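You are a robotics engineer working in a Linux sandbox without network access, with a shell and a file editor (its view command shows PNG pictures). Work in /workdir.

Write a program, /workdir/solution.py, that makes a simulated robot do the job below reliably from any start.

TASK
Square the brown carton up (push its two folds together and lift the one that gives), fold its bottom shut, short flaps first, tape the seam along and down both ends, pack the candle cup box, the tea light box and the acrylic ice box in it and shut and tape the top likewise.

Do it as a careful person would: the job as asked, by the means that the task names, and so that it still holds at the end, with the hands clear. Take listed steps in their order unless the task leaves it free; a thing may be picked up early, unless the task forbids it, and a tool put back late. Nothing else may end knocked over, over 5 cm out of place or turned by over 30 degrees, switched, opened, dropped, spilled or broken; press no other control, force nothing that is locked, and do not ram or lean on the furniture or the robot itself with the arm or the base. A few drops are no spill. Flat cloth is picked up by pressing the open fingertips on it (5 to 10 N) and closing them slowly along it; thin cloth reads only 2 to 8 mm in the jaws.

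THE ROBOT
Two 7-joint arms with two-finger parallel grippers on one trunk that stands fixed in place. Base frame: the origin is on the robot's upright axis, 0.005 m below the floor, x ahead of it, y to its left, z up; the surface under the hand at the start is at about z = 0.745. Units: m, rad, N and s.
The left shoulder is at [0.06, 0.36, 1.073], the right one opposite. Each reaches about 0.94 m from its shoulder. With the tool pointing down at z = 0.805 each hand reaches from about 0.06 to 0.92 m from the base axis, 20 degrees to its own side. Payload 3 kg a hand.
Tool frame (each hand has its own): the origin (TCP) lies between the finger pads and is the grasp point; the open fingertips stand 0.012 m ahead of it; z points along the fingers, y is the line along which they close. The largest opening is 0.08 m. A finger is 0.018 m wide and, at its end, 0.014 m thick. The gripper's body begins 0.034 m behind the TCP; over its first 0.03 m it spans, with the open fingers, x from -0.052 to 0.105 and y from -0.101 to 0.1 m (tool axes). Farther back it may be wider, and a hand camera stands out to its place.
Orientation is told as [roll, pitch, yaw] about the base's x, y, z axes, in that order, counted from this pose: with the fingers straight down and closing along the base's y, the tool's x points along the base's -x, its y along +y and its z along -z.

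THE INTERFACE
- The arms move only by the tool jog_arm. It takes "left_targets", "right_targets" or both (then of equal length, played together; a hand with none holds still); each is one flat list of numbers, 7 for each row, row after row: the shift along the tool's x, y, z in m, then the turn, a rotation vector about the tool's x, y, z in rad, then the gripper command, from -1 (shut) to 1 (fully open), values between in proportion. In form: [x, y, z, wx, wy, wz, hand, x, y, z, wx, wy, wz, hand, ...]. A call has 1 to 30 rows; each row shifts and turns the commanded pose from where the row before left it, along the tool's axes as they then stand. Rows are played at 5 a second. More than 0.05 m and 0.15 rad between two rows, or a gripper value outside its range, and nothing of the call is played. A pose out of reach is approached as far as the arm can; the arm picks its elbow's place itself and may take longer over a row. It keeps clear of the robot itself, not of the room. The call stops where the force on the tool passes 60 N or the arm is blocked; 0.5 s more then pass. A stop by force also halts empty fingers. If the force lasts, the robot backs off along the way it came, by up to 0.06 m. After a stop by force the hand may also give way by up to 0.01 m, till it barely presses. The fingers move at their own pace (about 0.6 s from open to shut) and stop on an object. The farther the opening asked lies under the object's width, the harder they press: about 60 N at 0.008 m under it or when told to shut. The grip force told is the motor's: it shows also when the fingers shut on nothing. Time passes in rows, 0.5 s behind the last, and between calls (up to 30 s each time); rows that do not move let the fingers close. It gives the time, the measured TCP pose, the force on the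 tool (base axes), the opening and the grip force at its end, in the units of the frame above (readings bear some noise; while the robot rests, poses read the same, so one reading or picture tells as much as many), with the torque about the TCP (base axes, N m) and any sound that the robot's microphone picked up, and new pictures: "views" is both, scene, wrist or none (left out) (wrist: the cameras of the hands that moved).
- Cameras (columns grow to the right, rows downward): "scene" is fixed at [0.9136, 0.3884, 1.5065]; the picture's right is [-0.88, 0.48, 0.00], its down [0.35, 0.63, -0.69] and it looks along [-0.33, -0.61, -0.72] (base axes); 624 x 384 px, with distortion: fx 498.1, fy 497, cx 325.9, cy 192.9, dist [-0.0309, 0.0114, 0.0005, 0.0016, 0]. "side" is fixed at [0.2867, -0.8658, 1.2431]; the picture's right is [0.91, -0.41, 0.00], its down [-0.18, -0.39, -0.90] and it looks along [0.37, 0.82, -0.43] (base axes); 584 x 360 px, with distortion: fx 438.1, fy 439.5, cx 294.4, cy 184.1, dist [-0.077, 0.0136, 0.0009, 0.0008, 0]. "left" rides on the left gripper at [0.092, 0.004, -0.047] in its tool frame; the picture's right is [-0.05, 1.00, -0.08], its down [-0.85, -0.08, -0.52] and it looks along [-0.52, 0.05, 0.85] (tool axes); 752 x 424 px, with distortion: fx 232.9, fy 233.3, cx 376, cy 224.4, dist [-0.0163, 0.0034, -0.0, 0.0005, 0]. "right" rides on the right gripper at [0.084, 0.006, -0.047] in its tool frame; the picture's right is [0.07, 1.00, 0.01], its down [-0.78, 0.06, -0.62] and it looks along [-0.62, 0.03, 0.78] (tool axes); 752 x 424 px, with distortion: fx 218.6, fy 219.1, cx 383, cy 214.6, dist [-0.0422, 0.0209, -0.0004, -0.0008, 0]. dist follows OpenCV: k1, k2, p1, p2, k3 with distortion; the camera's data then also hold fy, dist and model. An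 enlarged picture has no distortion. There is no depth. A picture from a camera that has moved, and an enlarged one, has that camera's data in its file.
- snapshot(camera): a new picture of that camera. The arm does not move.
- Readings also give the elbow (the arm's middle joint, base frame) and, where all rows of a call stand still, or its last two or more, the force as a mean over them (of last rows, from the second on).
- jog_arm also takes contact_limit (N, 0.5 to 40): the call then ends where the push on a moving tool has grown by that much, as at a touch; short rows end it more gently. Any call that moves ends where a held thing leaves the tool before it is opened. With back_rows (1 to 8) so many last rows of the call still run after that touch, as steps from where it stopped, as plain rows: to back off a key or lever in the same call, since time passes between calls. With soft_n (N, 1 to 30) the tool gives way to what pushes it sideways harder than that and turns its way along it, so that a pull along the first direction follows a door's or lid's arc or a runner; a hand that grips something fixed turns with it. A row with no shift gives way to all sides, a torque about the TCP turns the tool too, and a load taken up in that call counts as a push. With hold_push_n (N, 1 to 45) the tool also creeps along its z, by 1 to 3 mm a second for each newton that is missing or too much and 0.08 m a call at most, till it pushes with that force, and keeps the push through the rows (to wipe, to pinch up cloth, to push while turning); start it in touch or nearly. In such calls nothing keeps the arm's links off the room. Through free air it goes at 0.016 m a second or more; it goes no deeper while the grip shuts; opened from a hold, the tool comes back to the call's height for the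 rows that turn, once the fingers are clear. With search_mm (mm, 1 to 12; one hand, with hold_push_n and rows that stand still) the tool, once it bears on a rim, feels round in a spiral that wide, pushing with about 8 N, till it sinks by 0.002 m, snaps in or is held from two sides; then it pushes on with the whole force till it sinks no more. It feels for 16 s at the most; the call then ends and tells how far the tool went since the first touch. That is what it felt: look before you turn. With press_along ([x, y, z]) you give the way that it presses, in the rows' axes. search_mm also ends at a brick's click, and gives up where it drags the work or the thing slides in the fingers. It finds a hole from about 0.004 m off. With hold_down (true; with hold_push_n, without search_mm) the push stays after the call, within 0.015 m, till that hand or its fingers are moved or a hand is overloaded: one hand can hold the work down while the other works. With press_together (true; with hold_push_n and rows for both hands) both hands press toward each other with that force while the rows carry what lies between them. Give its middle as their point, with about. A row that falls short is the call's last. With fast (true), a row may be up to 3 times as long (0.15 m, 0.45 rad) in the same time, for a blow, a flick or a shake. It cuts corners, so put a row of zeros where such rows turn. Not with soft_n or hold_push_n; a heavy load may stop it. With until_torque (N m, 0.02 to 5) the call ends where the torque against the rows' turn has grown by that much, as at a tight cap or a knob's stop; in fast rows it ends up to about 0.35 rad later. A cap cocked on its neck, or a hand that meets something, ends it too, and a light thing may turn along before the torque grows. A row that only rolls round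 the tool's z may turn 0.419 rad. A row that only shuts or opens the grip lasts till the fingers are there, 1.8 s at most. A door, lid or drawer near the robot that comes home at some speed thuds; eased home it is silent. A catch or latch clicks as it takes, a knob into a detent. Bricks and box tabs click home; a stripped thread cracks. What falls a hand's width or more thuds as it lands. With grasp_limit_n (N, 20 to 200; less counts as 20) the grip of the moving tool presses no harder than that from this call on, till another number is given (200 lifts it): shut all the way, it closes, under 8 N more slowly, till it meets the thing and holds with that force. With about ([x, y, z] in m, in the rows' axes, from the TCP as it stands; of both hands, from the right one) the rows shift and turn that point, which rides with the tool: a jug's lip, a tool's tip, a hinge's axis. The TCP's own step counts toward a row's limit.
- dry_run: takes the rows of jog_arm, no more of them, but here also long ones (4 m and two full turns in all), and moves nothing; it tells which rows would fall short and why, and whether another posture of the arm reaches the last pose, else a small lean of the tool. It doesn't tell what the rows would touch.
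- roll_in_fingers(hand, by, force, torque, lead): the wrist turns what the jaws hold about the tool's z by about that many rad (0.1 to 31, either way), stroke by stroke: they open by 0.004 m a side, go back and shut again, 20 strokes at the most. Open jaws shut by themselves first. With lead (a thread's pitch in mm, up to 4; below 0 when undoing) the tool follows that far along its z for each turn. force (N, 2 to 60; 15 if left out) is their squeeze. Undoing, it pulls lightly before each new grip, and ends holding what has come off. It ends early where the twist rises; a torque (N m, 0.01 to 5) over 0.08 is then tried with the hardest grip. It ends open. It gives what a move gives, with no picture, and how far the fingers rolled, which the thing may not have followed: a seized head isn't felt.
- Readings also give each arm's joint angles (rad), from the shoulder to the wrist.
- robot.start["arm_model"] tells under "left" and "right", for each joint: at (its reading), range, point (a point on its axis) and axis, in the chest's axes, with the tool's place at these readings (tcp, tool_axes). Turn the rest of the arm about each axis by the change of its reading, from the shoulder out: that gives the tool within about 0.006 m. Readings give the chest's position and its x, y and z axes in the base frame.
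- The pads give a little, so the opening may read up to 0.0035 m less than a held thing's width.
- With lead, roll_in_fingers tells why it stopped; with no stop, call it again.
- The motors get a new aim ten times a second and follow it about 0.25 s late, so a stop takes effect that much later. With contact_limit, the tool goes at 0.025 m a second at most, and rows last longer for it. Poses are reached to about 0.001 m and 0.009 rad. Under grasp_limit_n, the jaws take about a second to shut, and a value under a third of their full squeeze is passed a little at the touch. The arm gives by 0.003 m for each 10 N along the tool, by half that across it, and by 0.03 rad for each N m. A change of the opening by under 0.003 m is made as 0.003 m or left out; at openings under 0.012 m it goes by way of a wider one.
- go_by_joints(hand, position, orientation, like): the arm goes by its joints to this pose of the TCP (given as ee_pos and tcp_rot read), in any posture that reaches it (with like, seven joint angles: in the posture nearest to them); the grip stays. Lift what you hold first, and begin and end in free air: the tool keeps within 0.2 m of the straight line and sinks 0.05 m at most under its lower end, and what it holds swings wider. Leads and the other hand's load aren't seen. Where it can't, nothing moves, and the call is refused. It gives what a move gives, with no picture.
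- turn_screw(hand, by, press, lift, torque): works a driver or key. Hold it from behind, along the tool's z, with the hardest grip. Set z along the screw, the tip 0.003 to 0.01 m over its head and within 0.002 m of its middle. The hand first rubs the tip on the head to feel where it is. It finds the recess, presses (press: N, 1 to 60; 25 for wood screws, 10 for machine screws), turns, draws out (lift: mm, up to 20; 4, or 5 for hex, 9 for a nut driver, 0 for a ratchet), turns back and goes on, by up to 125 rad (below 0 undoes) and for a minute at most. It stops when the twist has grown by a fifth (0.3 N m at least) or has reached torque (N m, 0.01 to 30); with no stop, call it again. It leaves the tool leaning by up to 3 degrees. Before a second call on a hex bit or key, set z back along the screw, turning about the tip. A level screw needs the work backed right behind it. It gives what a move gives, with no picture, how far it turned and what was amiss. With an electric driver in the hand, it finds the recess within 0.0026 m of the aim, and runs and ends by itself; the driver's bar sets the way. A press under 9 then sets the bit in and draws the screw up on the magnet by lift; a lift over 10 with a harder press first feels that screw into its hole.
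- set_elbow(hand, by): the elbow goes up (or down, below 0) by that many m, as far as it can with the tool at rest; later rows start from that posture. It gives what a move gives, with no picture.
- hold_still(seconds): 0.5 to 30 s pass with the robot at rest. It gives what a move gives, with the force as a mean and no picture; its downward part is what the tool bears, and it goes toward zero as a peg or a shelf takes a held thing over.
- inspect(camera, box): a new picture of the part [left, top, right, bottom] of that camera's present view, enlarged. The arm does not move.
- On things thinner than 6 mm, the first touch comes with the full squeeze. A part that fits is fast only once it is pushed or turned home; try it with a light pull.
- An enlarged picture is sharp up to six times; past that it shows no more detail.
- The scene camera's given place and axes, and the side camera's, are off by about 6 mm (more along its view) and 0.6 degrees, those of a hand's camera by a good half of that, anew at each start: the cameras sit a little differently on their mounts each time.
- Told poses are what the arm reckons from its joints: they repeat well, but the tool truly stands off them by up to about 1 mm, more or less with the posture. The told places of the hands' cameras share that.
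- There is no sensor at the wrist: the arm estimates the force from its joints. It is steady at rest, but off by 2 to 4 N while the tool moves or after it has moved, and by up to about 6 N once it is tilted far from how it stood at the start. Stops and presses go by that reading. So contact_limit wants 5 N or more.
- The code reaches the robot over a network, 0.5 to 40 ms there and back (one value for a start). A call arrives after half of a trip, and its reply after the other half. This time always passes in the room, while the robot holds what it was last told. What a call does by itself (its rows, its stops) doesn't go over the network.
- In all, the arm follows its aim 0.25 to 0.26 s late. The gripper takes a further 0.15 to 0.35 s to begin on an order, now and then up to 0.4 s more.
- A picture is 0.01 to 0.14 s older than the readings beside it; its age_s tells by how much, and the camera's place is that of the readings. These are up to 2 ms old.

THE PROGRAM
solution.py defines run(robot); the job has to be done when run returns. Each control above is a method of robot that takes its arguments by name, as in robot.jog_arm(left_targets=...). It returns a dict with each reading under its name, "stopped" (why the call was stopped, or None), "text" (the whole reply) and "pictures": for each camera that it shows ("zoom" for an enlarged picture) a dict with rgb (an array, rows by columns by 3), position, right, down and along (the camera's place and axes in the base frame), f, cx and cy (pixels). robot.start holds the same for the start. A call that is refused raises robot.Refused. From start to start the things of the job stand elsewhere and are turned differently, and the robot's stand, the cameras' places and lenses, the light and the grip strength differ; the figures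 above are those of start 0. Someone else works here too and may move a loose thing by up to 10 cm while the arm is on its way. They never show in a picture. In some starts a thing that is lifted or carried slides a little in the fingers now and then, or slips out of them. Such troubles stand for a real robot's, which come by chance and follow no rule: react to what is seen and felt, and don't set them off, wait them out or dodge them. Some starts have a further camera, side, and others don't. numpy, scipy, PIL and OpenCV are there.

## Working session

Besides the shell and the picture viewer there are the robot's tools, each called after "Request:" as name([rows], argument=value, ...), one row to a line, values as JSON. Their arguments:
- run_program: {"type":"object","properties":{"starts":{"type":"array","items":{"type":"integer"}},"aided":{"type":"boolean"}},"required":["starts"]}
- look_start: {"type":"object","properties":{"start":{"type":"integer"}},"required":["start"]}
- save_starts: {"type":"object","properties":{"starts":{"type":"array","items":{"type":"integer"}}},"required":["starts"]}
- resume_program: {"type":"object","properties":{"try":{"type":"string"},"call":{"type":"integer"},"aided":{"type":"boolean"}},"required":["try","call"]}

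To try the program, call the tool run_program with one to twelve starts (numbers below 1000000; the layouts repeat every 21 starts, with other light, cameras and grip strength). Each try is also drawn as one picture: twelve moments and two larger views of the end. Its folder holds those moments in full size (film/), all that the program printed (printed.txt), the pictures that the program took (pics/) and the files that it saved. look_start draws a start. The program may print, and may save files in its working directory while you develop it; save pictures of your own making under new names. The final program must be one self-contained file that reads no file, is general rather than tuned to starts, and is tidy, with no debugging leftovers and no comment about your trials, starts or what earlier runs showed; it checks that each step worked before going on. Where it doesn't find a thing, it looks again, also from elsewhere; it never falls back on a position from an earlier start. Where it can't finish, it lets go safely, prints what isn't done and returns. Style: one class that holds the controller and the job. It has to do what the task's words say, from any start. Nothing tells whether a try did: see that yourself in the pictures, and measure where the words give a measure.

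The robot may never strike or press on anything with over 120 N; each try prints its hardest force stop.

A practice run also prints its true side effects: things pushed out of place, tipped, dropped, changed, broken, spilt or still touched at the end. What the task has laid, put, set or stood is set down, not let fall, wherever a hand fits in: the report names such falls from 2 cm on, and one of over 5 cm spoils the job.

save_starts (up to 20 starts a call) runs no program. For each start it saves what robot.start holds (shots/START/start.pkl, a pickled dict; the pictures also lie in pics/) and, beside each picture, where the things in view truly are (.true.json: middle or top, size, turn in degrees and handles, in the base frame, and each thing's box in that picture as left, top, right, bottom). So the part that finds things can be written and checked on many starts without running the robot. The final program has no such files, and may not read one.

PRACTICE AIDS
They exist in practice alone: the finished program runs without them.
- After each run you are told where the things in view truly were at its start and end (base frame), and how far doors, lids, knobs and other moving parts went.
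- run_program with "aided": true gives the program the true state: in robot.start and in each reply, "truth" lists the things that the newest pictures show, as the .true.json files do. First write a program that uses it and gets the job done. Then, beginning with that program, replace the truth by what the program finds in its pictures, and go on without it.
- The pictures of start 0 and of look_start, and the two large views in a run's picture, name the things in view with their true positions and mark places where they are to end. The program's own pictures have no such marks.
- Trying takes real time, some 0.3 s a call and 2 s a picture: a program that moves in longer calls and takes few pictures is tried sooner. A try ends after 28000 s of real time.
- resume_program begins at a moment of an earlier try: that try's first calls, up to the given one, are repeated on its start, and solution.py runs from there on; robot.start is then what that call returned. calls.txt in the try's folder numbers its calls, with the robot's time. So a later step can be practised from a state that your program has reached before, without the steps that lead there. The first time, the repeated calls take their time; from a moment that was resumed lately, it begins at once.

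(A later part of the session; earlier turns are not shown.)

```bash
cd /workdir && cat src/a_head.py src/a_poses.py
```

```text
"""Erects a flat carton, tapes its bottom, packs three boxes into it and tapes its top."""
from itertools import islice
from types import SimpleNamespace

import cv2
import numpy as np
from scipy.optimize import minimize
from scipy.spatial.transform import Rotation

X, Y, UP = np.eye(3)
DOWN = np.diag([-1.0, 1.0, -1.0])
HANDS = ("left", "right")
SIDE = {"left": 1.0, "right": -1.0}
OTHER = {"left": "right", "right": "left"}
OPEN, SHUT = 1.0, -1.0
ARM, TABLE = 0.715, 0.743
REST = [0.0, -0.3, 0.0, 2.4, 0.0, 1.0, 0.0]
# Where the left hand looks round from: x, y, z, turn inward and tilt. The right hand mirrors it.
SURVEY = ((0.48, 0.2, 1.16, 0, -12), (0.72, 0.25, 1.1, 0, 0), (0.6, 0.17, 1.13, 85, -8), (0.6, 0.14, 1.13, 165, -15))

# The carton, in metres: wall lengths, hinge heights over its middle, flaps.
LENGTH, WIDTH, BOARD = 0.19, 0.135, 0.0035
LONG_HINGE, SHORT_HINGE, FLAP = 0.0503, 0.046, 0.0675
TO_FLAP_TIPS, TO_SHUT_FACE = 0.119, 0.0538
FLAT = 2.0
# Opening it: the angle between its walls, how far the hands press past the folds, and the lean of each hand.
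OPENING = ((FLAT, -0.02, 10, 20), (FLAT, 0, 10, 20), (FLAT, 0.018, 10, 20), (6, 0.018, 10, 20), (15, 0.012, 10, 20),
           (30, 0.007, 10, 20), (45, 0.005, 12, 25), (60, 0.001, 25, 30), (72, 0.001, 31, 30), (83, 0.001, 31, 30))
# Pushing a short and a long flap: its fold, how far from its hinge it is touched, and the hand's lean.
# The pads meet the flap squarely as long as they can: slanted, they slip, and the light carton slides away.
PUSHING = (((-62, 0.05, 62), (-25, 0.044, 84), (0, 0.044, 84), (15, 0.043, 74), (30, 0.043, 62), (45, 0.0385, 57),
            (60, 0.03, 57), (90, 0.027, 57), (105, 0.024, 57), (130, 0.021, 55)),
           ((-62, 0.05, 62), (-25, 0.048, 84), (0, 0.048, 84), (45, 0.048, 45), (60, 0.047, 38), (98, 0.046, 38)))
# The roller's outermost places: along the seam, over the carton's middle, and the slope of the gun.
TAPE_CORNERS = ((0.14, 0.1, 10), (0.14, 0.007, 10), (-0.085, 0.062, -45), (-0.12, 0.064, -65), (-0.11, 0.005, -65))

BOXES = {
    "candle cup box": (0.115, 0.052, 0.042),
    "tea light box": (0.12, 0.042, 0.038),
    "acrylic ice box": (0.075, 0.05, 0.04),
}
SOFT = "candle cup box"
# The leans along a box with which a hand may grip it.
PITCHES = (0, -22, 22)

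# Colours, as Lab's a and b over its lightness.
TINTS = {"candle cup box": (0.0, 0.0), "tea light box": (-0.26, -0.14), "acrylic ice box": (0.33, -0.39),
         "tape gun": (0.68, 0.47), "leaflet": (0.0, 0.05)}
CELL = 0.003
SETTING, SQUEEZE, ROLLING_FORCE, HANDLE = 7, 0.005, 5, 0.022

# The edges of a fingertip in the tool frame; two places on the tape gun, from where it is gripped.
FINGERTIP = np.array([[0.0065, 0, 0.012], [-0.0065, 0, 0.012], [0.009, 0, 0.0095], [-0.009, 0, 0.0095]])
ROLL_TOP = np.array([0.074, 0.0275, 0.0245])
ROLLER = np.array([0.1807, -0.0327, 0.0])


def require(condition, complaint):
    if not condition:
        raise RuntimeError(complaint)


def first(entry):
    return entry[0]


# ---------------------------------------------------------------------- geometry

def length(v):
    return np.linalg.norm(v, axis=-1)


def unit(v):
    return v / length(v)[..., None]


def cos(degrees):
    return np.cos(np.radians(degrees))


def sin(degrees):
    return np.sin(np.radians(degrees))


def wrap(degrees, period=360):
    return (degrees + period / 2) % period - period / 2


def heading(degrees):
    return np.array([cos(degrees), sin(degrees), 0.0])


def bearing(v):
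    return np.degrees(np.arctan2(v @ Y, v @ X))


def turn(axis, degrees):
    return Rotation.from_rotvec(np.radians(degrees) * np.asarray(axis, float)).as_matrix()


def frame(z, x):
    """The axes whose z is given and whose x lies nearest to the given one."""
    z = unit(z)
    x = unit(x - z * (x @ z))
    return np.column_stack([x, np.cross(z, x), z])


def slant(out, degrees):
    """The upright, leant toward `out`."""
    return UP * cos(degrees) + out * sin(degrees)


def lean(out, degrees):
    """A tool that points down, its wrist and its camera leant toward `out`."""
    return frame(-slant(out, degrees), slant(out, degrees + 90))


def touching(point, normal, axes):
    """The tool position at which the fingertips touch a plane at `point`."""
    tip = axes[:, 2] * 0.012
    return point - tip + normal * (tip @ normal - min(FINGERTIP @ axes.T @ normal))


def jaws(opening):
    return float(np.clip(opening / 0.04 - 1, -1, 1))


def back_from(pose, distance):
    return (pose[0] - pose[1][:, 2] * distance, *pose[1:])


def raised(pose, height):
    return (pose[0] + UP * height, *pose[1:])


# ---------------------------------------------------------------------- the arms

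def shoulder(hand):
    return np.array([0.06, 0.36 * SIDE[hand], 1.073])


def wrist(hand, position, axes):
    """Where the wrist's joint stands from the shoulder."""
    flange = position - axes[:, 2] * 0.21 - shoulder(hand)
    return flange - 0.088 * unit(flange - axes[:, 2] * (flange @ axes[:, 2:]))


def middle_roll(hand, position):
    return bearing(position - shoulder(hand)) - 45 * SIDE[hand]


def roll_of(hand, position, axes):
    """By how many degrees the tool is rolled from the middle of the wrist's range."""
    return wrap(bearing(np.cross(axes[:, 1], UP) - axes[:, 0]) - middle_roll(hand, position))


def swing_and_roll(hand, position, axes, before):
    """Splits an orientation into a tilt and a roll that stays in the wrist's range, or close to the roll before."""
    normal = np.cross(-UP, axes[:, 2])
    tilt = normal / max(np.linalg.norm(normal), 1e-9) * np.arccos(np.clip(-axes[2, 2], -1, 1))
    roll = np.radians(middle_roll(hand, position) + roll_of(hand, position, axes))
    step = wrap(roll - before, 2 * np.pi)
    return np.r_[tilt, before + step if abs(step) < 0.4 else roll]


def strain(hand, position, axes):
    """How near a pose comes to the other hand's home or to an end of the reach, the wrist's bend or its roll. 1 is the end."""
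    joint = wrist(hand, position, axes)
    reach, outward = length(joint), unit(joint * [1, 1, 0])
    forearm = np.arcsin(joint @ UP / reach) - np.arccos(np.minimum((reach + 0.0476 / reach) / 0.786, 1)) - 0.21
    bend = axes[2, 2] * np.cos(forearm) - outward @ axes[:, 2] * np.sin(forearm) - (np.cross(UP, outward) @ axes[:, 2]) ** 2
    roll = abs(roll_of(hand, position, axes)) / (190 + 32 * axes[2, 2])
    across = 0.73 - SIDE[hand] * (position - axes[:, 2] * 0.1) @ Y
    return np.max([across, reach / ARM, 1.24 - reach / ARM, 0.78 + 0.4 * bend, 0.7 + 0.3 * roll], axis=0)


def hand_points(position, axes, grip=OPEN):
    """Points over the outside of a hand, the twelve of its fingers first."""
    fingers = [(x, side * (0.02 * (grip + 1) + y), z) for side in (-1, 1) for x in (-0.009, 0.009)
               for y, z in ((0, 0.012), (0.014, 0.012), (0.02, -0.012))]
    body = [(x, y, z) for x in (-0.045, 0.03) for y in (-0.101, -0.05, 0, 0.05, 0.101) for z in (-0.034, -0.07, -0.11)]
    camera = [(x, y, z) for x in (0.074, 0.111) for y in (-0.022, 0.022) for z in (-0.05, -0.086)]
    arm = [(x, y, z) for x, y in ((0.06, 0), (0, 0.06), (-0.06, 0), (0, -0.06)) for z in (-0.16, -0.2, -0.24, -0.29)]
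    return position[..., None, :] + np.array(fingers + body + camera + arm) @ axes.T


# ---------------------------------------------------------------------- poses of the hands

def opening(carton, angle, press, prop_lean, lift_lean):
    """Both hands at the folds of the lying carton: one props the fold on the table, the other lifts the one that gives."""
    along, edge = heading(carton.yaw), FINGERTIP[3]
    prop, lifter = HANDS if along[1] < 0 else HANDS[::-1]
    low = carton.middle - along * LENGTH / 2
    high = carton.middle + along * LENGTH / 2 + slant(along, 90 - angle) * WIDTH
    prop_axes, lift_axes = lean(-along, prop_lean), lean(along, lift_lean)
    height = 0.0155 * sin(prop_lean) + 0.0025 * cos(prop_lean) + 0.0004 - BOARD
    steep = angle > 50
    inward = press / 2 + steep * (height * cos(angle) - BOARD) / sin(angle)
    return {prop: (low + UP * height + along * inward - prop_axes @ edge, prop_axes, jaws(0.04)),
            lifter: (high - unit(high - low) * press / 2 + steep * (UP * 0.003 - along * 0.002) - lift_axes @ edge, lift_axes, jaws(0.04))}


def raising(carton, away=0.0):
    """The ways, (hand, pose), to take the bottom flap of the lying carton's uppermost wall, or to stand `away` from it."""
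    along, bottom = heading(carton.yaw), heading(carton.yaw - 90)
    hinge = carton.middle + slant(along, 90 - carton.angle) * WIDTH + bottom * (LONG_HINGE + away)
    return [(hand, (*on_flap(hinge - slant(bottom, 45) * 0.014, bottom, along * along[1] * SIDE[hand], 45), OPEN))
            for hand in HANDS]


def sides(carton, long):
    """The outward direction of the long or the short wall that faces each hand."""
    out = heading(carton.yaw + 90 + (0 if long else carton.angle))
    toward = out if long else heading(carton.yaw)
    return {hand: out * np.copysign(SIDE[hand], (out @ toward) * toward[1] * SIDE[hand]) for hand in HANDS}


def hinge_of(carton, out):
    """The middle of the upper hinge of the wall that faces `out`."""
    along, across = heading(carton.yaw), heading(carton.yaw + carton.angle)
    if abs(out @ along) < 0.1:
        return carton.middle + across * np.sign(out @ across) * WIDTH / 2 + UP * LONG_HINGE
    return carton.middle + along * np.sign(out @ along) * LENGTH / 2 + UP * SHORT_HINGE


def held_flaps(carton, long):
    """For each hand its flap: the hinge, the outward direction and the side of the hand's camera."""
    return {hand: (hinge_of(carton, out), out, np.cross(UP, out) * SIDE[hand]) for hand, out in sides(carton, long).items()}


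def on_flap(hinge, out, camera, splay, tilt=None):
    """A hand that holds a flap which is splayed outward by so many degrees."""
    return hinge + slant(out, splay) * 0.05, frame(-slant(out, splay if tilt is None else tilt), camera)


def bending(flaps, splay, lift):
    return {hand: raised(on_flap(*flap, splay), lift) for hand, flap in flaps.items()}


def flap_index(carton, out):
    return int(np.argmax([heading(carton.yaw + side + wall) @ out for side in (-90, 90) for wall in (carton.angle, 180)]))


def near_flap(carton):
    """The outward direction of the open flap that faces the robot, or else the left."""
    outs = [out for long in (False, True) for out in sides(carton, long).values()]
    return min(outs, key=lambda out: out @ [1, -0.5, 0] + (carton.folds[flap_index(carton, out)] > 20))


def far_side(carton):
    """The outward direction of the long wall that faces away from the robot."""
    return heading(wrap(carton.yaw + 90, 180))


def swivelling(carton, goal, by):
    """The carton's near flap at steps along a turn and a slide to a goal."""
    out, flaps = near_flap(carton), []
    for step in between(carton, changed(carton, middle=goal, yaw=carton.yaw + by)):
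        turned = turn(UP, step.yaw - carton.yaw) @ out
        flaps.append((hinge_of(step, turned), turned, np.cross(turned, UP)))
    return flaps


def pushing(carton, out, fold):
    """A hand whose fingertips touch a flap that is folded inward by so many degrees."""
    folds, radii, leans = np.transpose(PUSHING[flap_index(carton, out) % 2])
    axes, normal = lean(out, np.interp(fold, folds, leans)), slant(out, 90 - fold)
    spot = hinge_of(carton, out) + slant(out, -fold) * np.interp(fold, folds, radii) + normal * BOARD
    return touching(spot, normal, axes), axes, jaws(0.07)


def under_flaps(carton, long, away=0.0):
    """Both hands on the outside of their flaps, however far these are splayed."""
    return {hand: back_from(pushing(carton, out, -62), away) for hand, out in sides(carton, long).items()}


def trapping(carton, fold, height):
    """The left hand on the side edge of the far long flap; the right one's open fingertips so high over both short flaps."""
    out, side = far_side(carton), np.cross(UP, far_side(carton))
    flap = slant(out, -fold)
    return {"left": (hinge_of(carton, out) + flap * 0.053 + side * (LENGTH / 2 - 0.013), frame(-side - flap * 0.15, -flap)),
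            "right": (carton.middle - out * 0.03 + UP * (SHORT_HINGE + BOARD + 0.012 + height), frame(-UP, -out), OPEN)}


def clasping(carton, lift, turned, squeeze):
    """Both hands with their fingertips on the long walls of the carton, which is lifted and turned end over end."""
    outs, poses = sides(carton, True), {}
    for hand, out in outs.items():
        axes = turn(outs["left"], turned) @ lean(out, 77 + 26 * turned / 180)
        spot = carton.middle + UP * (lift - 0.009) + out * (WIDTH / 2 + BOARD - squeeze)
        poses[hand] = touching(spot, out, axes), axes, OPEN
    return poses


def seam(carton):
    """The direction of the seam, away from the robot."""
    return heading(wrap(carton.yaw, 180))


def rolling(carton, along, up, slope):
    """The tape gun with its roller at a place of the carton's section along the seam."""
    ahead = seam(carton)
    axes = frame(np.cross(ahead, UP), -slant(ahead, slope))
    return changed(thing("tape gun", carton.middle + ahead * along + UP * up - axes @ ROLLER), frame=axes)


def grips(item, pitches):
    """The ways, (hand, pose), to grip the tape gun by its handle or a box across its width."""
    along = heading(item.yaw)
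    if item.name == "tape gun":
        return [("right", (item.middle + UP * 0.001, frame(-UP, -along), jaws(0.055)))]
    _, width, height = item.size
    poses = [(item.middle + UP * (height / 2 - 0.015) + slant(way, pitch) * 0.012, frame(-slant(way, pitch), -way),
              jaws(width + 0.016)) for way in (along, -along) for pitch in pitches]
    return [(hand, pose) for pose in poses for hand in HANDS]


def presses(item):
    """The ways, (hand, pose), to set fingertips on a thing's top. On the tape gun it is the edge of one pad."""
    if item.name == "tape gun":
        roll = item.middle + axes_of(item) @ ROLL_TOP
        out = unit((roll - shoulder("right")) * [1, 1, 0])
        tools = [frame(-slant(out, -tilt), np.cross(out, UP)) for tilt in (20, 27, 34)]
        return [("right", (roll - out * 0.04 - axes @ [0, -0.025, 0.012], axes, jaws(0.05))) for axes in tools]
    if item.name == "carton":
        spot, yaws, grip = item.middle + heading(item.yaw) * 0.05 + UP * 0.008, range(0, 360, 45), OPEN
    else:
        spot, yaws, grip = item.middle + UP * item.size[2] / 2, (90, 270), jaws(item.size[0] - 0.045)
    return [(hand, (spot + UP * 0.012, frame(-UP, heading(item.yaw + yaw)), grip)) for yaw in yaws for hand in HANDS]


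def carried(pose, item, goal):
    """Where a hand's pose on a thing comes to when the thing is brought to a goal."""
    spin = axes_of(goal) @ axes_of(item).T
    return (goal.middle + spin @ (pose[0] - item.middle), spin @ pose[1], *pose[2:])


def room(hand, pose, blocks):
    """How much a pose has to spare, in the arm's reach and round the hand."""
    return np.minimum(ARM * (1 - strain(hand, *pose[:2])), clearance(hand_points(*pose), blocks))


def toil(hand, pose, blocks):
    """Ranks poses: by their strain, unless they lack room."""
    return max(strain(hand, *pose[:2]), 0.88) ** 8 - 200 * min(room(hand, pose, blocks), 0.005)


def most_room(ways, shifts, blocks):
    """The room that the best of the ways has, for each shift of these."""
    return np.max([room(hand, (pose[0] + shifts, *pose[1:]), blocks) for hand, pose in ways], axis=0)


def reach_to_spare(stages, shifts):
    """How much reach the arms have to spare through all stages, for each shift of these."""
    return ARM * (1 - np.max([strain(hand, pose[0] + shifts, pose[1]) for stage in stages for hand, pose in stage.items()], axis=0))


def taken_up(stages, items):
    """Points, about a centimetre apart, over the hands at all stages and over the things."""
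    points = np.concatenate([hand_points(*pose) for stage in stages for pose in stage.values()] + [*map(outline, items)])
    return points[np.unique(np.round(points / 0.01), axis=0, return_index=True)[1]]


def risk(*margins):
    """Grows steeply as any of the margins shrinks, and passes 1 before one is used up."""
    return sum(np.exp(-margin / 0.012) for margin in margins)
```

```bash
cd /workdir && cat src/b_motion.py; cat dev/mk.sh dev/retry.py dev/sum.sh dev/lg.sh
```

```text
class CartonJob:
    """Drives the two arms through the whole job."""

    def __init__(self, robot):
        self.robot = robot
        self.reading = robot.start
        self.aim = {hand: self.pose(hand) for hand in HANDS}
        self.grip = {hand: OPEN for hand in HANDS}
        self.wound = {hand: 0.0 for hand in HANDS}
        self.mounts = {hand: SimpleNamespace(error=np.zeros(6)) for hand in HANDS}
        self.table, self.table_edges = TABLE, []
        self.carton = self.gun = self.leaflet = None
        self.boxes = []
        self.work = self.gun_home = self.load = self.roller = None
        self.holding_down = self.squared = False

    # ------------------------------------------------------------------ moving

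    def pose(self, hand):
        axes = Rotation.from_euler("xyz", self.reading[hand + "_tcp_rot"]).as_matrix() @ DOWN
        return np.array(self.reading[hand + "_ee_pos"]), axes

    def force(self, hand):
        return np.array(self.reading[hand + "_ft_force"])

    def gap(self, hand):
        return self.reading[hand + "_finger_gap"]

    def rows(self, goals, speed, spin):
        """Divides the ways through the goals, (position, axes, grip) for each hand, into rows."""
        now = {hand: (*self.aim[hand], self.grip[hand]) for hand in goals}
        rows = {hand: [] for hand in goals}
        for stage in zip(*goals.values()):
            legs, count = {}, 1
            for hand, goal in zip(goals, stage):
                start = now[hand]
                goal = tuple(goal) + (None,) * (3 - len(goal))
                end = now[hand] = tuple(a if b is None else b for a, b in zip(start, goal))
                first = swing_and_roll(hand, *start[:2], self.wound[hand])
                last = swing_and_roll(hand, *end[:2], first[3])
                self.wound[hand] = last[3]
                angle = np.linalg.norm((last - first)[:3]) + abs(last[3] - first[3])
                count = max(count, int(np.ceil(max(np.linalg.norm(end[0] - start[0]) / speed, angle / spin) / 0.2)))
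                legs[hand] = start[0], end[0], first, last, end[2]
            for hand, (here, there, first, last, grip) in legs.items():
                for share in np.arange(1, count + 1) / count:
                    angles = first + (last - first) * share
                    axes = Rotation.from_rotvec(angles[:3]) * Rotation.from_rotvec(UP * angles[3])
                    rows[hand].append((here + (there - here) * share, axes.as_matrix() @ DOWN, grip))
        return rows

    def targets(self, hand, rows):
        position, axes = self.aim[hand]
        numbers = []
        for there, to_axes, grip in rows:
            numbers += [*axes.T @ (there - position), *Rotation.from_matrix(axes.T @ to_axes).as_rotvec(), grip]
            position, axes = there, to_axes
        return [float(number) for number in numbers]

    def follow(self, goals, speed=0.22, spin=0.7, **options):
        """Moves the hands through their goals. Returns False where a touch ended the move."""
        rows = self.rows(goals, speed, spin)
        for first in range(0, len(next(iter(rows.values()))), 30):
            part = {hand: rows[hand][first:first + 30] for hand in rows}
            targets = {hand + "_targets": self.targets(hand, part[hand]) for hand in part}
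            self.reading = self.robot.jog_arm(**targets, **options)
            stopped, short = self.reading["stopped"], "out of reach" in self.reading["text"]
            for hand in part:
                self.aim[hand] = self.pose(hand) if stopped or short else part[hand][-1][:2]
                self.grip[hand] = part[hand][-1][2]
            if stopped and "contact_limit" in options:
                return False
            require(not stopped and not short, stopped or "a pose was out of reach")
        return True

    def move(self, *stages, **options):
        """Moves the hands together through stages, each a goal for every hand."""
        return self.follow({hand: [stage[hand] for stage in stages] for hand in stages[0]}, **options)

    def shift(self, hands, by, **options):
        return self.move({hand: (self.aim[hand][0] + by,) for hand in hands}, **options)

    def withdraw(self, hands, distance, speed=0.1):
        self.move({hand: back_from(self.aim[hand], distance) for hand in hands}, speed=speed)

    def settle(self, hands=HANDS, grip=None, **options):
        """Lets the hands rest, so that their forces read true, and sets their fingers."""
        self.follow({hand: [(None, None, grip)] * 3 for hand in hands}, **options)

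    def wait(self, seconds):
        self.reading = self.robot.hold_still(seconds=seconds)

    def above(self, hand, position, axes):
        """A place over all things on the table, as nearly above a pose as the arm reaches."""
        position = np.r_[position[:2], max(position[2], self.table + 0.32)]
        while np.linalg.norm(wrist(hand, position, axes)) > 0.97 * ARM:
            position = position + unit((shoulder(hand) - position) * [1, 1, 0]) * 0.005
        return position

    def travel(self, goals):
        """Goes up, over and down to goals in free air. What the hands then lack is made up in the next move."""
        self.follow({hand: [(self.above(hand, *self.aim[hand]),), (self.above(hand, *goal[:2]), *goal[1:]), goal, goal]
                     for hand, goal in goals.items()})
        self.aim.update({hand: self.pose(hand) for hand in goals})

    def home(self, *hands):
        """Brings hands aside, and unwinds an arm whose shoulder has twisted on the way."""
        goals = {hand: (np.array([0.45, 0.56 * SIDE[hand] - 0.04, self.table + 0.33]), DOWN) for hand in hands}
        if any(np.linalg.norm(self.aim[hand][0] - goals[hand][0]) > 0.02 for hand in hands):
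            self.travel(goals)
        for hand in hands:
            if abs(self.reading[hand + "_joint angles"][2]) > 0.6:
                self.reading = self.robot.go_by_joints(hand=hand, position=self.aim[hand][0].tolist(),
                                                       orientation=[0, 0, 0], like=REST)
                self.aim[hand] = self.pose(hand)

    def make_way(self, hand):
        if not self.holding_down:
            self.home(OTHER[hand])

#!/bin/bash
# usage: mk.sh test.py [run call]
cd /workdir; cat src/[a-w]_*.py src/x_aid.py "$1" > solution.py
if [ -n "$2" ]; then python3 -c "
import sys,zlib,base64,glob
f=glob.glob('runs/$2/**/state_$3.pkl',recursive=True)[0]
print('BASE=$3;STATE=%r'%base64.b64encode(zlib.compress(open(f,'rb').read())))" >> solution.py; else echo "BASE=0;STATE=None" >> solution.py; fi
python3 -m py_compile solution.py

def run(robot):
    guarded(begin(robot, True))
#!/bin/bash
# usage: sum.sh run
for d in /workdir/runs/$1_start*; do echo "# $(basename $d) $(grep '^==' $d/log.txt | tail -1) | $(tail -1 $d/printed.txt | cut -c1-90)"; awk '/^==/{s=$4+1} /trouble:/{n=$1} /^TROUBLE/{print "  step " s " call " n ": " substr($0,9,230)}' $d/log.txt | sed 's/require:[0-9]* < //; s/:[0-9][0-9][0-9]*//g'; done
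#!/bin/bash
# usage: lg.sh run_startN from to [width]
awk -v a=$2 -v b=$3 '{n=$1; if(n=="==")n=$2; gsub(/[][]/,"",n)} n+0>=a && n+0<=b' /workdir/runs/$1/log.txt | sed 's/; the commanded pose.*//; s/, approached as far as the arm can//; s/ (1 is at the shoulder)//g; s/  */ /g; s/ T \[.*//' | cut -c1-${4:-220}
```

```bash
cd /workdir && cat src/x_aid.py && dev/mk.sh dev/retry.py 070_start13 145 && echo ok
```

```text
import pickle, os, sys, traceback, zlib, base64
np.set_printoptions(precision=4, suppress=True, linewidth=200)


class Counter:
    def __init__(s, robot, base):
        s.robot, s.n, s.start, s.Refused, s.truth = robot, base, robot.start, robot.Refused, {}
        s.take(robot.start)
    def take(s, o):
        t = o.get('truth') or []
        t = {x['name']: x for x in (t.get('things', []) if isinstance(t, dict) else t)}
        if o.get('pictures') or 'last' not in s.__dict__: s.last = t; s.truth.update(t)
        return o
    def __getattr__(s, k):
        def call(**kw):
            s.n += 1
            o = s.take(getattr(s.robot, k)(**kw))
            if k == 'jog_arm':
                odd = [l[:160] for l in o['text'].split('\n') if not l.startswith(('time', 'left_', 'right_', 'chest', 'left joints allow', 'right joints allow', 'stops so far'))]
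                odd = [l[:28] if 'as much as was asked' in l else l for l in odd if 'icture' not in l]
                if odd: say('  [%d]' % s.n, odd, *[np.round(o[h + '_joint angles'], 1) for h in HANDS if 'reach' in o['text'] and h + ' hand out' in o['text']])
            return o
        return call


def panel_centres(th, fl):
    w = np.array([np.cos(th), 0, np.sin(th)]); S, T, N = np.eye(3); m = np.array([np.sin(th), 0, -np.cos(th)])
    o = N * 0.00175; W = {'front': (o, N, 0.0503), 'back': (o + w * WIDTH, -N, 0.0503), 'left': (o - S * LENGTH / 2 + w * WIDTH / 2, m, 0.046), 'right': (o + S * LENGTH / 2 + w * WIDTH / 2, -m, 0.046)}
    out = {}
    for k, (c, i, h) in W.items():
        out['brown carton' if k == 'front' else 'brown carton %s wall' % k] = c - i * 0.00175
        for e, sg in (('top', 1), ('bottom', -1)):
            n = 'brown carton %s %s flap' % (k, e); a = np.radians(fl.get(n, 0))
            out[n] = c + T * sg * (h + 0.0342 * np.cos(a)) + i * (0.0342 * np.sin(a) - 0.00175)
    return out


class Aided(CartonJob):
    snaps = True
    def true_state(s, cams=('scene', 'side')):
        r = s.robot
        if cams: r.truth = {k: v for k, v in r.truth.items() if 'carton' not in k}
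        for c in cams:
            try: r.snapshot(camera=c)
            except r.Refused: pass
        t = r.truth if cams else r.last; fl = {k: v['now'] for k, v in t.items() if 'flap' in k}
        th = [t[k]['now'] for k in ('brown carton left wall', 'brown carton right wall') if k in t] + [180 - t[k]['now'] for k in ('brown carton back wall',) if k in t]
        th = np.radians((th + [88.88])[0]); M = panel_centres(th, fl); K = [k for k in M if k in t]
        if len(K) < 3: return None
        A = np.array([M[k] for k in K]); B = np.array([t[k]['centre'] for k in K])
        R = Rotation.align_vectors(B - B.mean(0), A - A.mean(0))[0].as_matrix(); o = B.mean(0) - R @ A.mean(0)
        mid = o + R @ (np.array([np.cos(th), 0, np.sin(th)]) * WIDTH / 2 + [0, 0, 0.00175])
        return SimpleNamespace(middle=mid, R=R, origin=o + R[:, 2] * 0.00175, angle=np.degrees(th), flaps=fl, yaw=bearing(R[:, 0]))
    def told(s, c):
        return '' if c is None else 'th %.1f %s mid %s yaw %.1f T %s' % (c.angle, ' '.join('%s%s=%.0f' % (k.split()[2][0], k.split()[3][0], v) for k, v in sorted(c.flaps.items(), key=lambda a: a[0].split()[3] + a[0]) if abs(v) > 2), np.round(c.middle, 3), c.yaw, np.round(c.R[:, 1], 2))
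    def off(s, i):
        if i.name == 'carton':
            c = s.true_state(())
            if c is None: return 'at %s %.1f ang %.1f' % (np.round(i.middle, 3), i.yaw, i.angle)
            return 'off %s yaw %.1f ang %.1f' % (np.round((i.middle - (c.origin if i.lying else c.middle)) * 1000), wrap(i.yaw - c.yaw, 180), i.angle)
        t = s.robot.last.get('red tape gun' if i.name == 'tape gun' else i.name)
        if not t: return 'at %s %.1f' % (np.round(i.middle, 3), i.yaw)
        m = np.array(t['centre']) - (i.name == 'tape gun') * (heading(t['yaw']) * 0.037 + heading(t['yaw'] + 90) * 0.0168)
        return 'off %s yaw %.1f' % (np.round((i.middle - m) * 1000), wrap(bearing(axes_of(i)[:, 0]) - t['yaw'], 180))
    def log(s, tag, *a):
        if tag == 'approach': txt = '%s %s | there %s | gain %.2f support %.2f' % (a[0].name, s.off(a[0]), s.off(a[1]), a[3], a[4])
        elif tag == 'found': txt = '%s %s support %.2f' % (a[0].name, s.off(a[0]), a[1])
        elif tag == 'load': txt = '%s %s pitch %.1f shift %s support %.2f gap %.4f %.0f N' % (a[0].name, s.off(a[0]), a[0].pitch, np.round(1000 * (s.pose(s.load.hand)[1].T @ (a[0].middle - s.pose(s.load.hand)[0]) - s.load.offset), 1), a[1], s.gap(s.load.hand), s.reading[s.load.hand + '_finger_force'])
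        elif tag == 'carton': txt = '%s folds %s || %s' % (s.off(s.carton), np.round(s.carton.folds), s.told(s.true_state(())))
        elif tag == 'work': txt = '%s %s %s' % (s.work.place, s.work.yaws, np.round(a, 2))
        elif tag == 'roll': txt = '%s %s R%s L%s' % (np.round(s.roller, 4), s.roller_place(), s.force('right'), s.force('left'))
        else: txt = '%s L%s R%s | %s' % (' '.join(str(np.round(x, 4)) for x in a), s.force('left'), s.force('right'), s.told(s.true_state()) if s.snaps else '')
        say('%d %s: %s' % (s.robot.n, tag, txt))
    def look(s, hands=HANDS):
        views = CartonJob.look(s, hands)
        pics = [{**v.picture, 'hand': h, 'rgb': cv2.imencode('.png', v.picture['rgb'])[1]} for v, h in zip(views, hands)]
        if s.work: pickle.dump(dict(pics=pics, truth=s.robot.last, state=s.state()), open('look_%d.pkl' % s.robot.n, 'wb'))
        return views
    def state(s):
        return {k: v for k, v in s.__dict__.items() if k not in ('robot', 'reading', 'skip', 'until')}
    done, skip, until = 0, 0, 99
    def insist(s, step, *a):
        if s.skip: s.skip -= 1; return
        if s.done >= s.until: raise RuntimeError('until')
        CartonJob.insist(s, step, *a); s.done += 1
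        pickle.dump(s.state(), open('state_%d.pkl' % s.robot.n, 'wb'))
        say('== %d step %d %s t=%.0f' % (s.robot.n, s.done, step.__name__, s.reading['time']))
    def recover(s):
        say('TROUBLE ' + ' < '.join('%s:%d' % (f.name, f.lineno) for f in traceback.extract_tb(sys.exc_info()[2])[:0:-1]), sys.exc_info()[1])
        if not s.robot.retry: raise RuntimeError('no retry')
        CartonJob.recover(s)


def say(*a):
    with open('log.txt', 'a') as f: print(*a, file=f)


def begin(robot, retry=False):
    j = Aided(Counter(robot, BASE)); j.robot.retry = retry; j.snaps = bool(robot.start.get('truth')) or BASE > 0
    if STATE: j.__dict__.update(pickle.loads(zlib.decompress(base64.b64decode(STATE)))); j.skip = j.done
    return j
def zoom(s, cam, P, rad):
    pic = s.robot.snapshot(camera=cam)['pictures'][cam]; d = P - pic['position']; z = d @ pic['along']
    u, v, r = pic['cx'] + pic['f'] * (d @ pic['right']) / z, pic['cy'] + pic['f'] * (d @ pic['down']) / z, rad / z * pic['f']
    H, W = pic['rgb'].shape[:2]
    s.robot.inspect(camera=cam, box=[int(max(0, u - r * W / H)), int(max(0, v - r)), int(min(W, u + r * W / H)), int(min(H, v + r))])
_print = print
def print(*a, **k):
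    if not (a and isinstance(a[0], str) and a[0] == 'Trouble:'): _print(*a, **k)
def guarded(job):
    try: job.run()
    except Exception as e: say('CRASH', traceback.format_exc()); print('CRASH', repr(e))
ok
```

Request:
resume_program(try="070_start13", call=145, aided=true)

```text
start 13: the program ran to its end; ended at 1304 s after 327 calls; force stops 0; side effects: none; picture: runs/072_start13/film.png
truly, at the start (base frame, m): brown carton middle [0.564, -0.093, 0.742], turned -14.0 degrees; candle cup box middle [0.702, 0.075, 0.762], turned 83.0 degrees; brown carton inside top [0.553, -0.136, 0.812], turned -14.0 degrees; tea light box middle [0.631, 0.121, 0.76], turned -104.0 degrees; acrylic ice box middle [0.488, 0.17, 0.761], turned 55.0 degrees; red tape gun middle [0.541, -0.353, 0.77], turned 57.0 degrees; brown carton left bottom flap middle [0.517, -0.165, 0.749], turned to 0.0 degrees (shut 90.0, open 0.0); brown carton front bottom flap middle [0.543, -0.175, 0.742], turned to 0.0 degrees (shut 90.0, open 0.0); brown carton back bottom flap middle [0.674, -0.209, 0.751], turned to 0.0 degrees (shut 90.0, open 0.0); brown carton left wall middle [0.537, -0.086, 0.749], turned to 2.0 degrees (shut 90.0, open 0.0); brown carton back wall middle [0.695, -0.126, 0.751], turned to 178.0 degrees (shut 90.0, open 0.0); brown carton front top flap middle [0.585, -0.01, 0.742], turned to 0.0 degrees (shut 90.0, open 0.0); brown carton left top flap middle [0.557, -0.007, 0.749], turned to 0.0 degrees (shut 90.0, open 0.0); brown carton back top flap middle [0.716, -0.044, 0.751], turned to 0.0 degrees (shut 90.0, open 0.0)
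truly, at the end (base frame, m): brown carton middle [0.638, 0.041, 0.793], turned -65.0 degrees; candle cup box middle [0.558, 0.049, 0.769], turned -155.0 degrees; tea light box middle [0.591, -0.03, 0.767], turned -156.0 degrees; acrylic ice box middle [0.566, 0.032, 0.81], turned 25.0 degrees; red tape gun middle [0.485, -0.521, 0.77], turned -34.0 degrees
truly, parts that move: brown carton left bottom flap turns from 90 (shut) to 0 (open) degrees: 0 at the start, -27.6 to 115.6 on the way, 89.6 at the end; brown carton front bottom flap turns from 90 (shut) to 0 (open) degrees: 0 at the start, -0.8 to 90.3 on the way, 90 at the end; brown carton back bottom flap turns from 90 (shut) to 0 (open) degrees: 0 at the start, -13.4 to 90.3 on the way, 90 at the end; brown carton left wall turns from 90 (shut) to 0 (open) degrees: 2 at the start, 2 to 134.8 on the way, 89 at the end; brown carton back wall turns from 90 (shut) to 0 (open) degrees: 178 at the start, 45.2 to 178 on the way, 91 at the end; brown carton front top flap turns from 90 (shut) to 0 (open) degrees: 0 at the start, -53.8 to 61.7 on the way, 6 at the end; brown carton left top flap turns from 90 (shut) to 0 (open) degrees: 0 at the start, -54.3 to 92.2 on the way, 69.1 at the end; brown carton back top flap turns from 90 (shut) to 0 (open) degrees: 0 at the start, -53.9 to 1.6 on the way, -50.2 at the end
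Stopped (the long flap does not stay over the short ones). Not done: folding the top shut, and all that follows it.
```

```bash
cd /workdir && dev/sum.sh 072; dev/lg.sh 072_start13 145 185; echo ...; dev/lg.sh 072_start13 275 330
```

```text
# 072_start13 == 402 step 20 fold_flaps t=1067 | Stopped (the long flap does not stay over the short ones). Not done: folding the top shut,
  step 18 call 343: _answer < call < call < home < make_way < find < clear_away < pack_box < pack it found no way there; nothing moved
  step 21 call 421: trap_short_flaps the long flap does not stay over the short ones
  step 21 call 445: trap_short_flaps the long flap does not stay over the short ones
  step 21 call 469: trap_short_flaps the long flap does not stay over the short ones
147 approach: carton off [-1. -0. -0.] yaw -0.2 ang 91.0 | there off [ 1. 1. -0.] yaw -0.3 ang 90.5 | gain 0.00 support 0.45
152 side pinch: L[-1.4 -6.4 1. ] R[ 0.5 -0.3 -0.9] | th 89.7 bb=-3 lb=68 rb=68 mid [ 0.608 -0.008 0.862] yaw -91.1
155 trapped: L[-0.4 -4.3 2.2] R[-1.3 0.9 -0.1] | th 89.0 bb=62 lb=87 rb=88 mid [ 0.609 -0.008 0.86 ] yaw -91.3
161 found: carton off [-1. 0. -0.] yaw 0.0 ang 89.3 support 0.51
161 carton: off [-1. 0. -0.] yaw 0.0 ang 89.3 folds [85. 30. 85. 2.] || th 89.0 bb=31 lb=83 rb=86 mid [ 0.61 -0.008 0.86 ] yaw -91.2
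== 161 step 8 trap_short_flaps t=390
164 approach: carton off [-1. 0. -0.] yaw -0.0 ang 89.3 | there off [ 1. -1. -0.] yaw -0.3 ang 89.4 | gain 0.00 support 0.48
173 found: carton off [-1. 1. -1.] yaw -0.0 ang 89.1 support 0.49
173 carton: off [-1. 1. -1.] yaw -0.0 ang 89.1 folds [85. 29. 85. 0.] || th 89.0 bb=30 lb=82 rb=86 mid [ 0.609 -0.016 0.86 ] yaw -179.9
== 173 step 9 swivel t=431
175 approach: carton off [-1. 1. -1.] yaw -0.0 ang 89.1 | there off [-1. 1. -1.] yaw 1.5 ang 88.3 | gain 0.00 support 0.43
179 pushed: L[1.2 1.3 8.5] R[-0.4 -5.1 10. ] | th 89.0 bb=90 fb=90 lb=90 rb=90 mid [ 0.61 -0.017 0.859] yaw 179.8
184 found: carton off [-1. 0. -0.] yaw 0.3 ang 88.9 support 0.49
184 carton: off [-1. 0. -0.] yaw 0.3 ang 88.9 folds [85. 52. 85. 52.] || th 89.0 bb=52 fb=52 lb=88 rb=88 mid [ 0.61 -0.017 0.86 ] yaw 179.7
== 184 step 10 fold_flaps t=472
...
 [276] ['stopped in row 4 (right hand']
278 turned: L[-0.2 -2.8 1. ] R[-0.6 -2.5 0.4] | th 89.1 bb=90 fb=90 lb=90 rb=90 mid [ 0.611 -0.017 0.793] yaw 0.5
282 found: carton off [-1. 0. 1.] yaw 0.1 ang 90.9 support 0.50
282 carton: off [-1. 0. 1.] yaw 0.1 ang 90.9 folds [-0. 1. -2. 1.] || th 89.1 fb=90 lb=90 mid [ 0.611 -0.017 0.793] yaw 0.5
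== 282 step 13 turn_over t=687
284 approach: carton off [-1. 0. 1.] yaw 0.1 ang 90.9 | there off [1. 1. 1.] yaw 0.0 ang 90.9 | gain 0.00 support 0.44
293 found: carton off [-0. -0. 1.] yaw 0.1 ang 90.9 support 0.57
293 carton: off [-0. -0. 1.] yaw 0.1 ang 90.9 folds [ -0. -51. -1. -50.] || th 89.0 bb=90 fb=90 lb=90 rb=90 bt=-51 ft=-51 mid [ 0.609 -0.019 0.793] yaw 0.3
== 293 step 14 splay t=723
296 approach: carton off [-0. -0. 1.] yaw 0.1 ang 90.9 | there off [ 0. -0. 1.] yaw -0.1 ang 91.1 | gain 0.00 support 0.66
305 found: carton off [-0. -0. 1.] yaw 0.1 ang 91.0 support 0.55
305 carton: off [-0. -0. 1.] yaw 0.1 ang 91.0 folds [ -0. -51. 1. -47.] || th 89.0 bb=90 fb=90 lb=90 rb=90 bt=-50 ft=-51 mid [ 0.609 -0.017 0.793] yaw -89.6
== 305 step 15 swivel t=768
307 approach: carton off [-0. -0. 1.] yaw 0.1 ang 91.0 | there off [-0. 0. 1.] yaw 0.0 ang 90.9 | gain 0.00 support 0.54
316 found: carton off [ 0. -1. 1.] yaw 0.1 ang 91.3 support 0.60
316 carton: off [ 0. -1. 1.] yaw 0.1 ang 91.3 folds [-51. -51. -51. -47.] || th 89.1 bb=90 fb=90 lb=90 rb=90 bt=-50 ft=-51 lt=-51 rt=-51 mid [ 0.607 -0.019 0.793] yaw -89.5
== 316 step 16 splay t=809
320 found: candle cup box off [ 1. -1. -1.] yaw 0.3 support 0.92
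323 approach: candle cup box off [ 1. -1. -1.] yaw 0.3 | there off [-0. 1. -1.] yaw 0.0 | gain 0.00 support 0.82
330 load: candle cup box off [-1. 1. -2.] yaw 0.5 pitch 0.0 shift [-2.8 0. 1.4] support 0.70 gap 0.0513 10 N
```

```bash
cd /workdir && dev/lg.sh 072_start13 338 346; dev/lg.sh 072_start13 392 447; cat src/c_look.py
```

```text
339 found: carton off [ 0. -0. 1.] yaw 0.1 ang 90.8 support 0.57
339 carton: off [ 0. -0. 1.] yaw 0.1 ang 90.8 folds [-51. -51. -50. -46.] || th 89.1 bb=90 fb=90 rb=90 bt=-50 ft=-51 lt=-51 rt=-51 mid [ 0.607 -0.018 0.793] yaw -89.6
== 339 step 17 pack t=874
343 trouble: L[-0.5 -1.7 1.5] R[ 0.9 -1.4 -0.4] | th 89.1 bb=90 fb=90 rb=90 bt=-50 ft=-51 lt=-51 rt=-51 mid [ 0.607 -0.018 0.793] yaw -89.6
393 approach: carton off [-0. -0. 1.] yaw 0.1 ang 90.8 | there off [-1. -0. 1.] yaw -0.0 ang 90.2 | gain -0.23 support 0.58
397 pushed: L[ 1.3 -3. 9.4] R[ 0.6 -0.7 6.1] | th 89.0 bb=90 fb=90 lb=90 rb=90 bt=-50 ft=-51 lt=91 rt=94 mid [ 0.609 -0.02 0.793] yaw -89.6
402 found: carton off [-0. -0. 1.] yaw 0.0 ang 91.0 support 0.56
402 carton: off [-0. -0. 1.] yaw 0.0 ang 91.0 folds [ 49. -51. 52. -46.] || th 89.0 bb=90 bt=-50 ft=-51 lt=48 rt=51 mid [ 0.609 -0.02 0.793] yaw -89.7
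== 402 step 20 fold_flaps t=1067
404 approach: carton off [-0. -0. 1.] yaw 0.0 ang 91.0 | there off [-1. 3. 1.] yaw -0.9 ang 91.5 | gain 0.00 support 0.41
409 side pinch: L[ 1. -3.9 -0.3] R[-0.8 0.7 0.5] | th 89.0 bb=90 fb=90 lb=90 rb=90 bt=-50 ft=-46 lt=48 rt=51 mid [ 0.608 -0.02 0.794] yaw -89.6
413 trapped: L[ 0.5 -3.6 2.2] R[ 0.4 -1.1 -1.1] | th 89.1 bb=90 fb=90 lb=90 rb=90 bt=-50 ft=61 lt=88 rt=87 mid [ 0.606 -0.02 0.793] yaw -89.7
419 found: carton off [-1. -0. 1.] yaw -0.3 ang 92.0 support 0.43
419 carton: off [-1. 0. 1.] yaw 0.2 ang 91.0 folds [ 69. -51. 53. 4.] || th 89.1 bb=90 fb=90 bt=-50 ft=6 lt=68 rt=53 mid [ 0.597 -0.01 0.793] yaw -82.6
421 trouble: L[ 1.5 -1.1 1.3] R[ 0.7 0.6 -0.1] | th 89.1 bb=90 fb=90 bt=-50 ft=6 lt=68 rt=53 mid [ 0.597 -0.01 0.793] yaw -82.6
427 found: carton off [-1. 0. 1.] yaw 0.2 ang 91.0 support 0.58
427 carton: off [-1. 0. 1.] yaw 0.2 ang 91.0 folds [ 69. -50. 53. 4.] || th 89.1 fb=90 bt=-50 ft=6 lt=68 rt=53 mid [ 0.597 -0.01 0.793] yaw -82.6
429 approach: carton off [-1. 0. 1.] yaw 0.2 ang 91.0 | there off [-1. -0. 1.] yaw -0.2 ang 92.1 | gain -0.00 support 0.43
434 side pinch: L[ 0. -0.6 2.1] R[ 0. -0.1 -1. ] | th 89.1 bb=90 fb=90 lb=90 rb=90 bt=-50 ft=4 lt=55 rt=51 mid [ 0.594 -0.011 0.793] yaw -82.3
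437 trapped: L[ 1. -3.6 1.4] R[-0.7 -0.4 -0.2] | th 89.0 bb=90 fb=90 lb=90 rb=90 bt=-50 ft=61 lt=88 rt=87 mid [ 0.595 -0.01 0.793] yaw -82.4
443 found: carton off [-1. -0. 1.] yaw 0.1 ang 91.7 support 0.44
443 carton: off [-1. 0. 1.] yaw 0.2 ang 91.2 folds [ 70. -51. 54. 4.] || th 89.1 fb=90 bt=-50 ft=6 lt=69 rt=53 mid [ 0.584 -0.002 0.793] yaw -74.8
445 trouble: L[ 0.8 -0.8 0.9] R[ 1.3 -1. 0.3] | th 89.1 fb=90 bt=-50 ft=6 lt=69 rt=53 mid [ 0.584 -0.002 0.793] yaw -74.8
    # ------------------------------------------------------------------ looking

    def look(self, hands=HANDS):
        self.settle(hands, views="wrist")
        return [view_of(self.reading["pictures"][hand], self.mounts[hand]) for hand in hands]

    def look_round(self, offset):
        views = []
        for x, y, z, inward, tilt in SURVEY:
            self.move({hand: (offset + [x, y * SIDE[hand], z], lean(-heading(-inward * SIDE[hand]), tilt), OPEN)
                       for hand in HANDS})
            views += self.look()
        self.home(*HANDS)
        return views

    def spot(self, views, item, within, yaws, height=0.0):
        """A thing as the views bear it out best, and the share of its edges that show. A box may lie on either face,
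        on the table or on the flat carton; a carton that is not yet squared may stand at any angle."""
        trials = laid(item, self.table) if item.name in BOXES else [changed(item)]
        if item.name in BOXES and not height and self.carton.lying:
            trials += laid(item, self.table + 3 * BOARD)
        if item.name == "carton" and item.angle != FLAT and not self.squared:
            trials += [changed(item, angle=float(angle)) for angle in range(20, 60 if item.lying else 115, 13)]
        found = [(locate(views, trial, within, yaws, height=height), trial) for trial in trials]
        return max(found, key=lambda entry: entry[0] + 0.04 * (entry is found[0]))[::-1]

    def make_out(self, views):
        """Finds the things of the job anywhere ahead. Returns the names of those that do not show."""
        middle, self.table = np.array([0.65, -0.05, 0.0]), TABLE
        found = [self.spot(views, thing(name, middle), 0.55, np.arange(0, 180, 6), 0.012) for name in BOXES]
        self.table = np.median([box.middle[2] - box.size[2] / 2 for box, _ in found])
        flat = thing("carton", middle + UP * (self.table + BOARD), lying=True, angle=FLAT, folds=np.zeros(4), lower_fold=0)
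        found += [self.spot(views, item, 0.6, np.arange(-180, 180, 3))
                  for item in (thing("tape gun", middle + UP * (self.table + 0.029)), flat)]
        *self.boxes, self.gun, self.carton = map(first, found)
        return [item.name for item, support in found if support < 0.27]

    def survey(self):
        """Finds the things, the table's height and edges, and how the hands' cameras truly sit."""
        for offset in (Y * -0.06, X * 0.03 - Y * 0.15):
            views = self.look_round(offset)
            missing = self.make_out(views)
            if not missing:
                break
        require(not missing, "not to be seen: " + ", ".join(missing))
        things = [*self.boxes, self.gun, self.carton]
        rise = self.touch_table(things) - self.table
        self.table += rise
        for item in things:
            item.middle[2] = self.table + item.size[2] / 2 if item.name in BOXES else item.middle[2] + rise
        errors = [(mount, "error", step) for mount in self.mounts.values() for step in np.diag([0.003] * 3 + [0.006] * 3)]
        fit(views, things, errors + [knob for item in things for knob in knobs_of(item)])
        self.leaflet = thing("leaflet", [0.8, -0.05, self.table])
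        if locate(views, self.leaflet, 0.5, np.arange(-180, 20, 2), tries=10) < 0.45:
            self.leaflet = None
        self.table_edges = table_edges(views, self.table, np.array([item.middle for item in [*things, self.leaflet] if item]))
        if self.leaflet:
            self.table_edges.append(short_of_wall(self.leaflet, self.table_edges))
        self.gun_home = changed(self.gun)

    def touch_table(self, things):
        """Feels for the table's height at a bare spot among the things."""
        blocks = blocks_of(things)
        spots = np.random.default_rng(0).dirichlet([0.5] * len(things), 300) @ [item.middle for item in things]
        spots[:, 2] = self.table + 0.012
        ways = [(hand, spot, lean(heading(yaw), 0)) for spot in spots for hand in HANDS for yaw in (135, 180, 225)]
        hand, spot, axes = max(ways, key=lambda way: min(clearance(hand_points(*way[1:], SHUT)[:12], blocks), 0.04,
                                                         0.97 - strain(*way)) - 0.03 * way[1][0])
        self.travel({hand: (spot + UP * 0.025, axes, jaws(0.014))})
        require(not self.move({hand: (spot - UP * 0.02,)}, speed=0.012, contact_limit=6), "the table is not where it seems")
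        height = self.pose(hand)[0][2] - 0.0123
        self.home(hand)
        return height

    def vantage(self, hand, target, swing):
        """A pose from which a hand's camera has a clear view of a place."""
        out = heading(bearing(shoulder(hand) - target) - swing * SIDE[hand])
        for away in (0.2, 0.14, 0.08, 0.02):
            pose = np.r_[(target + out * away)[:2], self.table + 0.33], lean(out, 150 * away - 15), OPEN
            if pose[0][0] > 0.3 and strain(hand, *pose[:2]) < 0.97:
                break
        return pose

    def find(self, item):
        """Looks where a thing is now, from a second place if need be. Returns the views that show it."""
        hands = sorted(HANDS, key=lambda hand: np.linalg.norm(shoulder(hand) - item.middle))
        if item is not self.carton or item.lying:
            hands.pop()
            self.make_way(*hands)
        for swing, within in ((15, 0.14), (45, 0.25)):
            self.travel({hand: self.vantage(hand, item.middle, swing) for hand in hands})
            views = self.look(hands)
            seen, support = self.spot(views, item, within, item.yaw + np.arange(-90, 90, 3))
            self.log("found", seen, support)
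            if support > (0.35 if item is self.carton else 0.5):
                vars(item).update(vars(seen))
                return views
        raise RuntimeError("the %s is not to be seen" % item.name)

    def approach(self, item, goals):
        """Travels to poses close by a thing, and makes sure that it has not been moved meanwhile."""
        self.travel(goals)
        views, there, elsewhere = self.look(list(goals)), changed(item), changed(item)
        support = fit(views, [there], knobs_of(there))
        gain = locate(views, elsewhere, 0.12, item.yaw + np.arange(-30, 31, 3)) - support
        seen = elsewhere if gain > 0.12 else there
        self.log("approach", item, there, elsewhere, gain, support)
        require(near(seen, item, 0.008 if support > 0.33 else 0.02, 6), "the %s has been moved" % item.name)

    def find_carton(self):
        """Looks at the standing carton, and at how far each of its upper flaps is folded."""
        views = self.find(self.carton)
        for index in (1, 3, 0, 2):
            self.carton.folds[index] = seen_fold(views, self.carton, index)
        fit(views, [self.carton], knobs_of(self.carton))
        self.log("carton", views)
```

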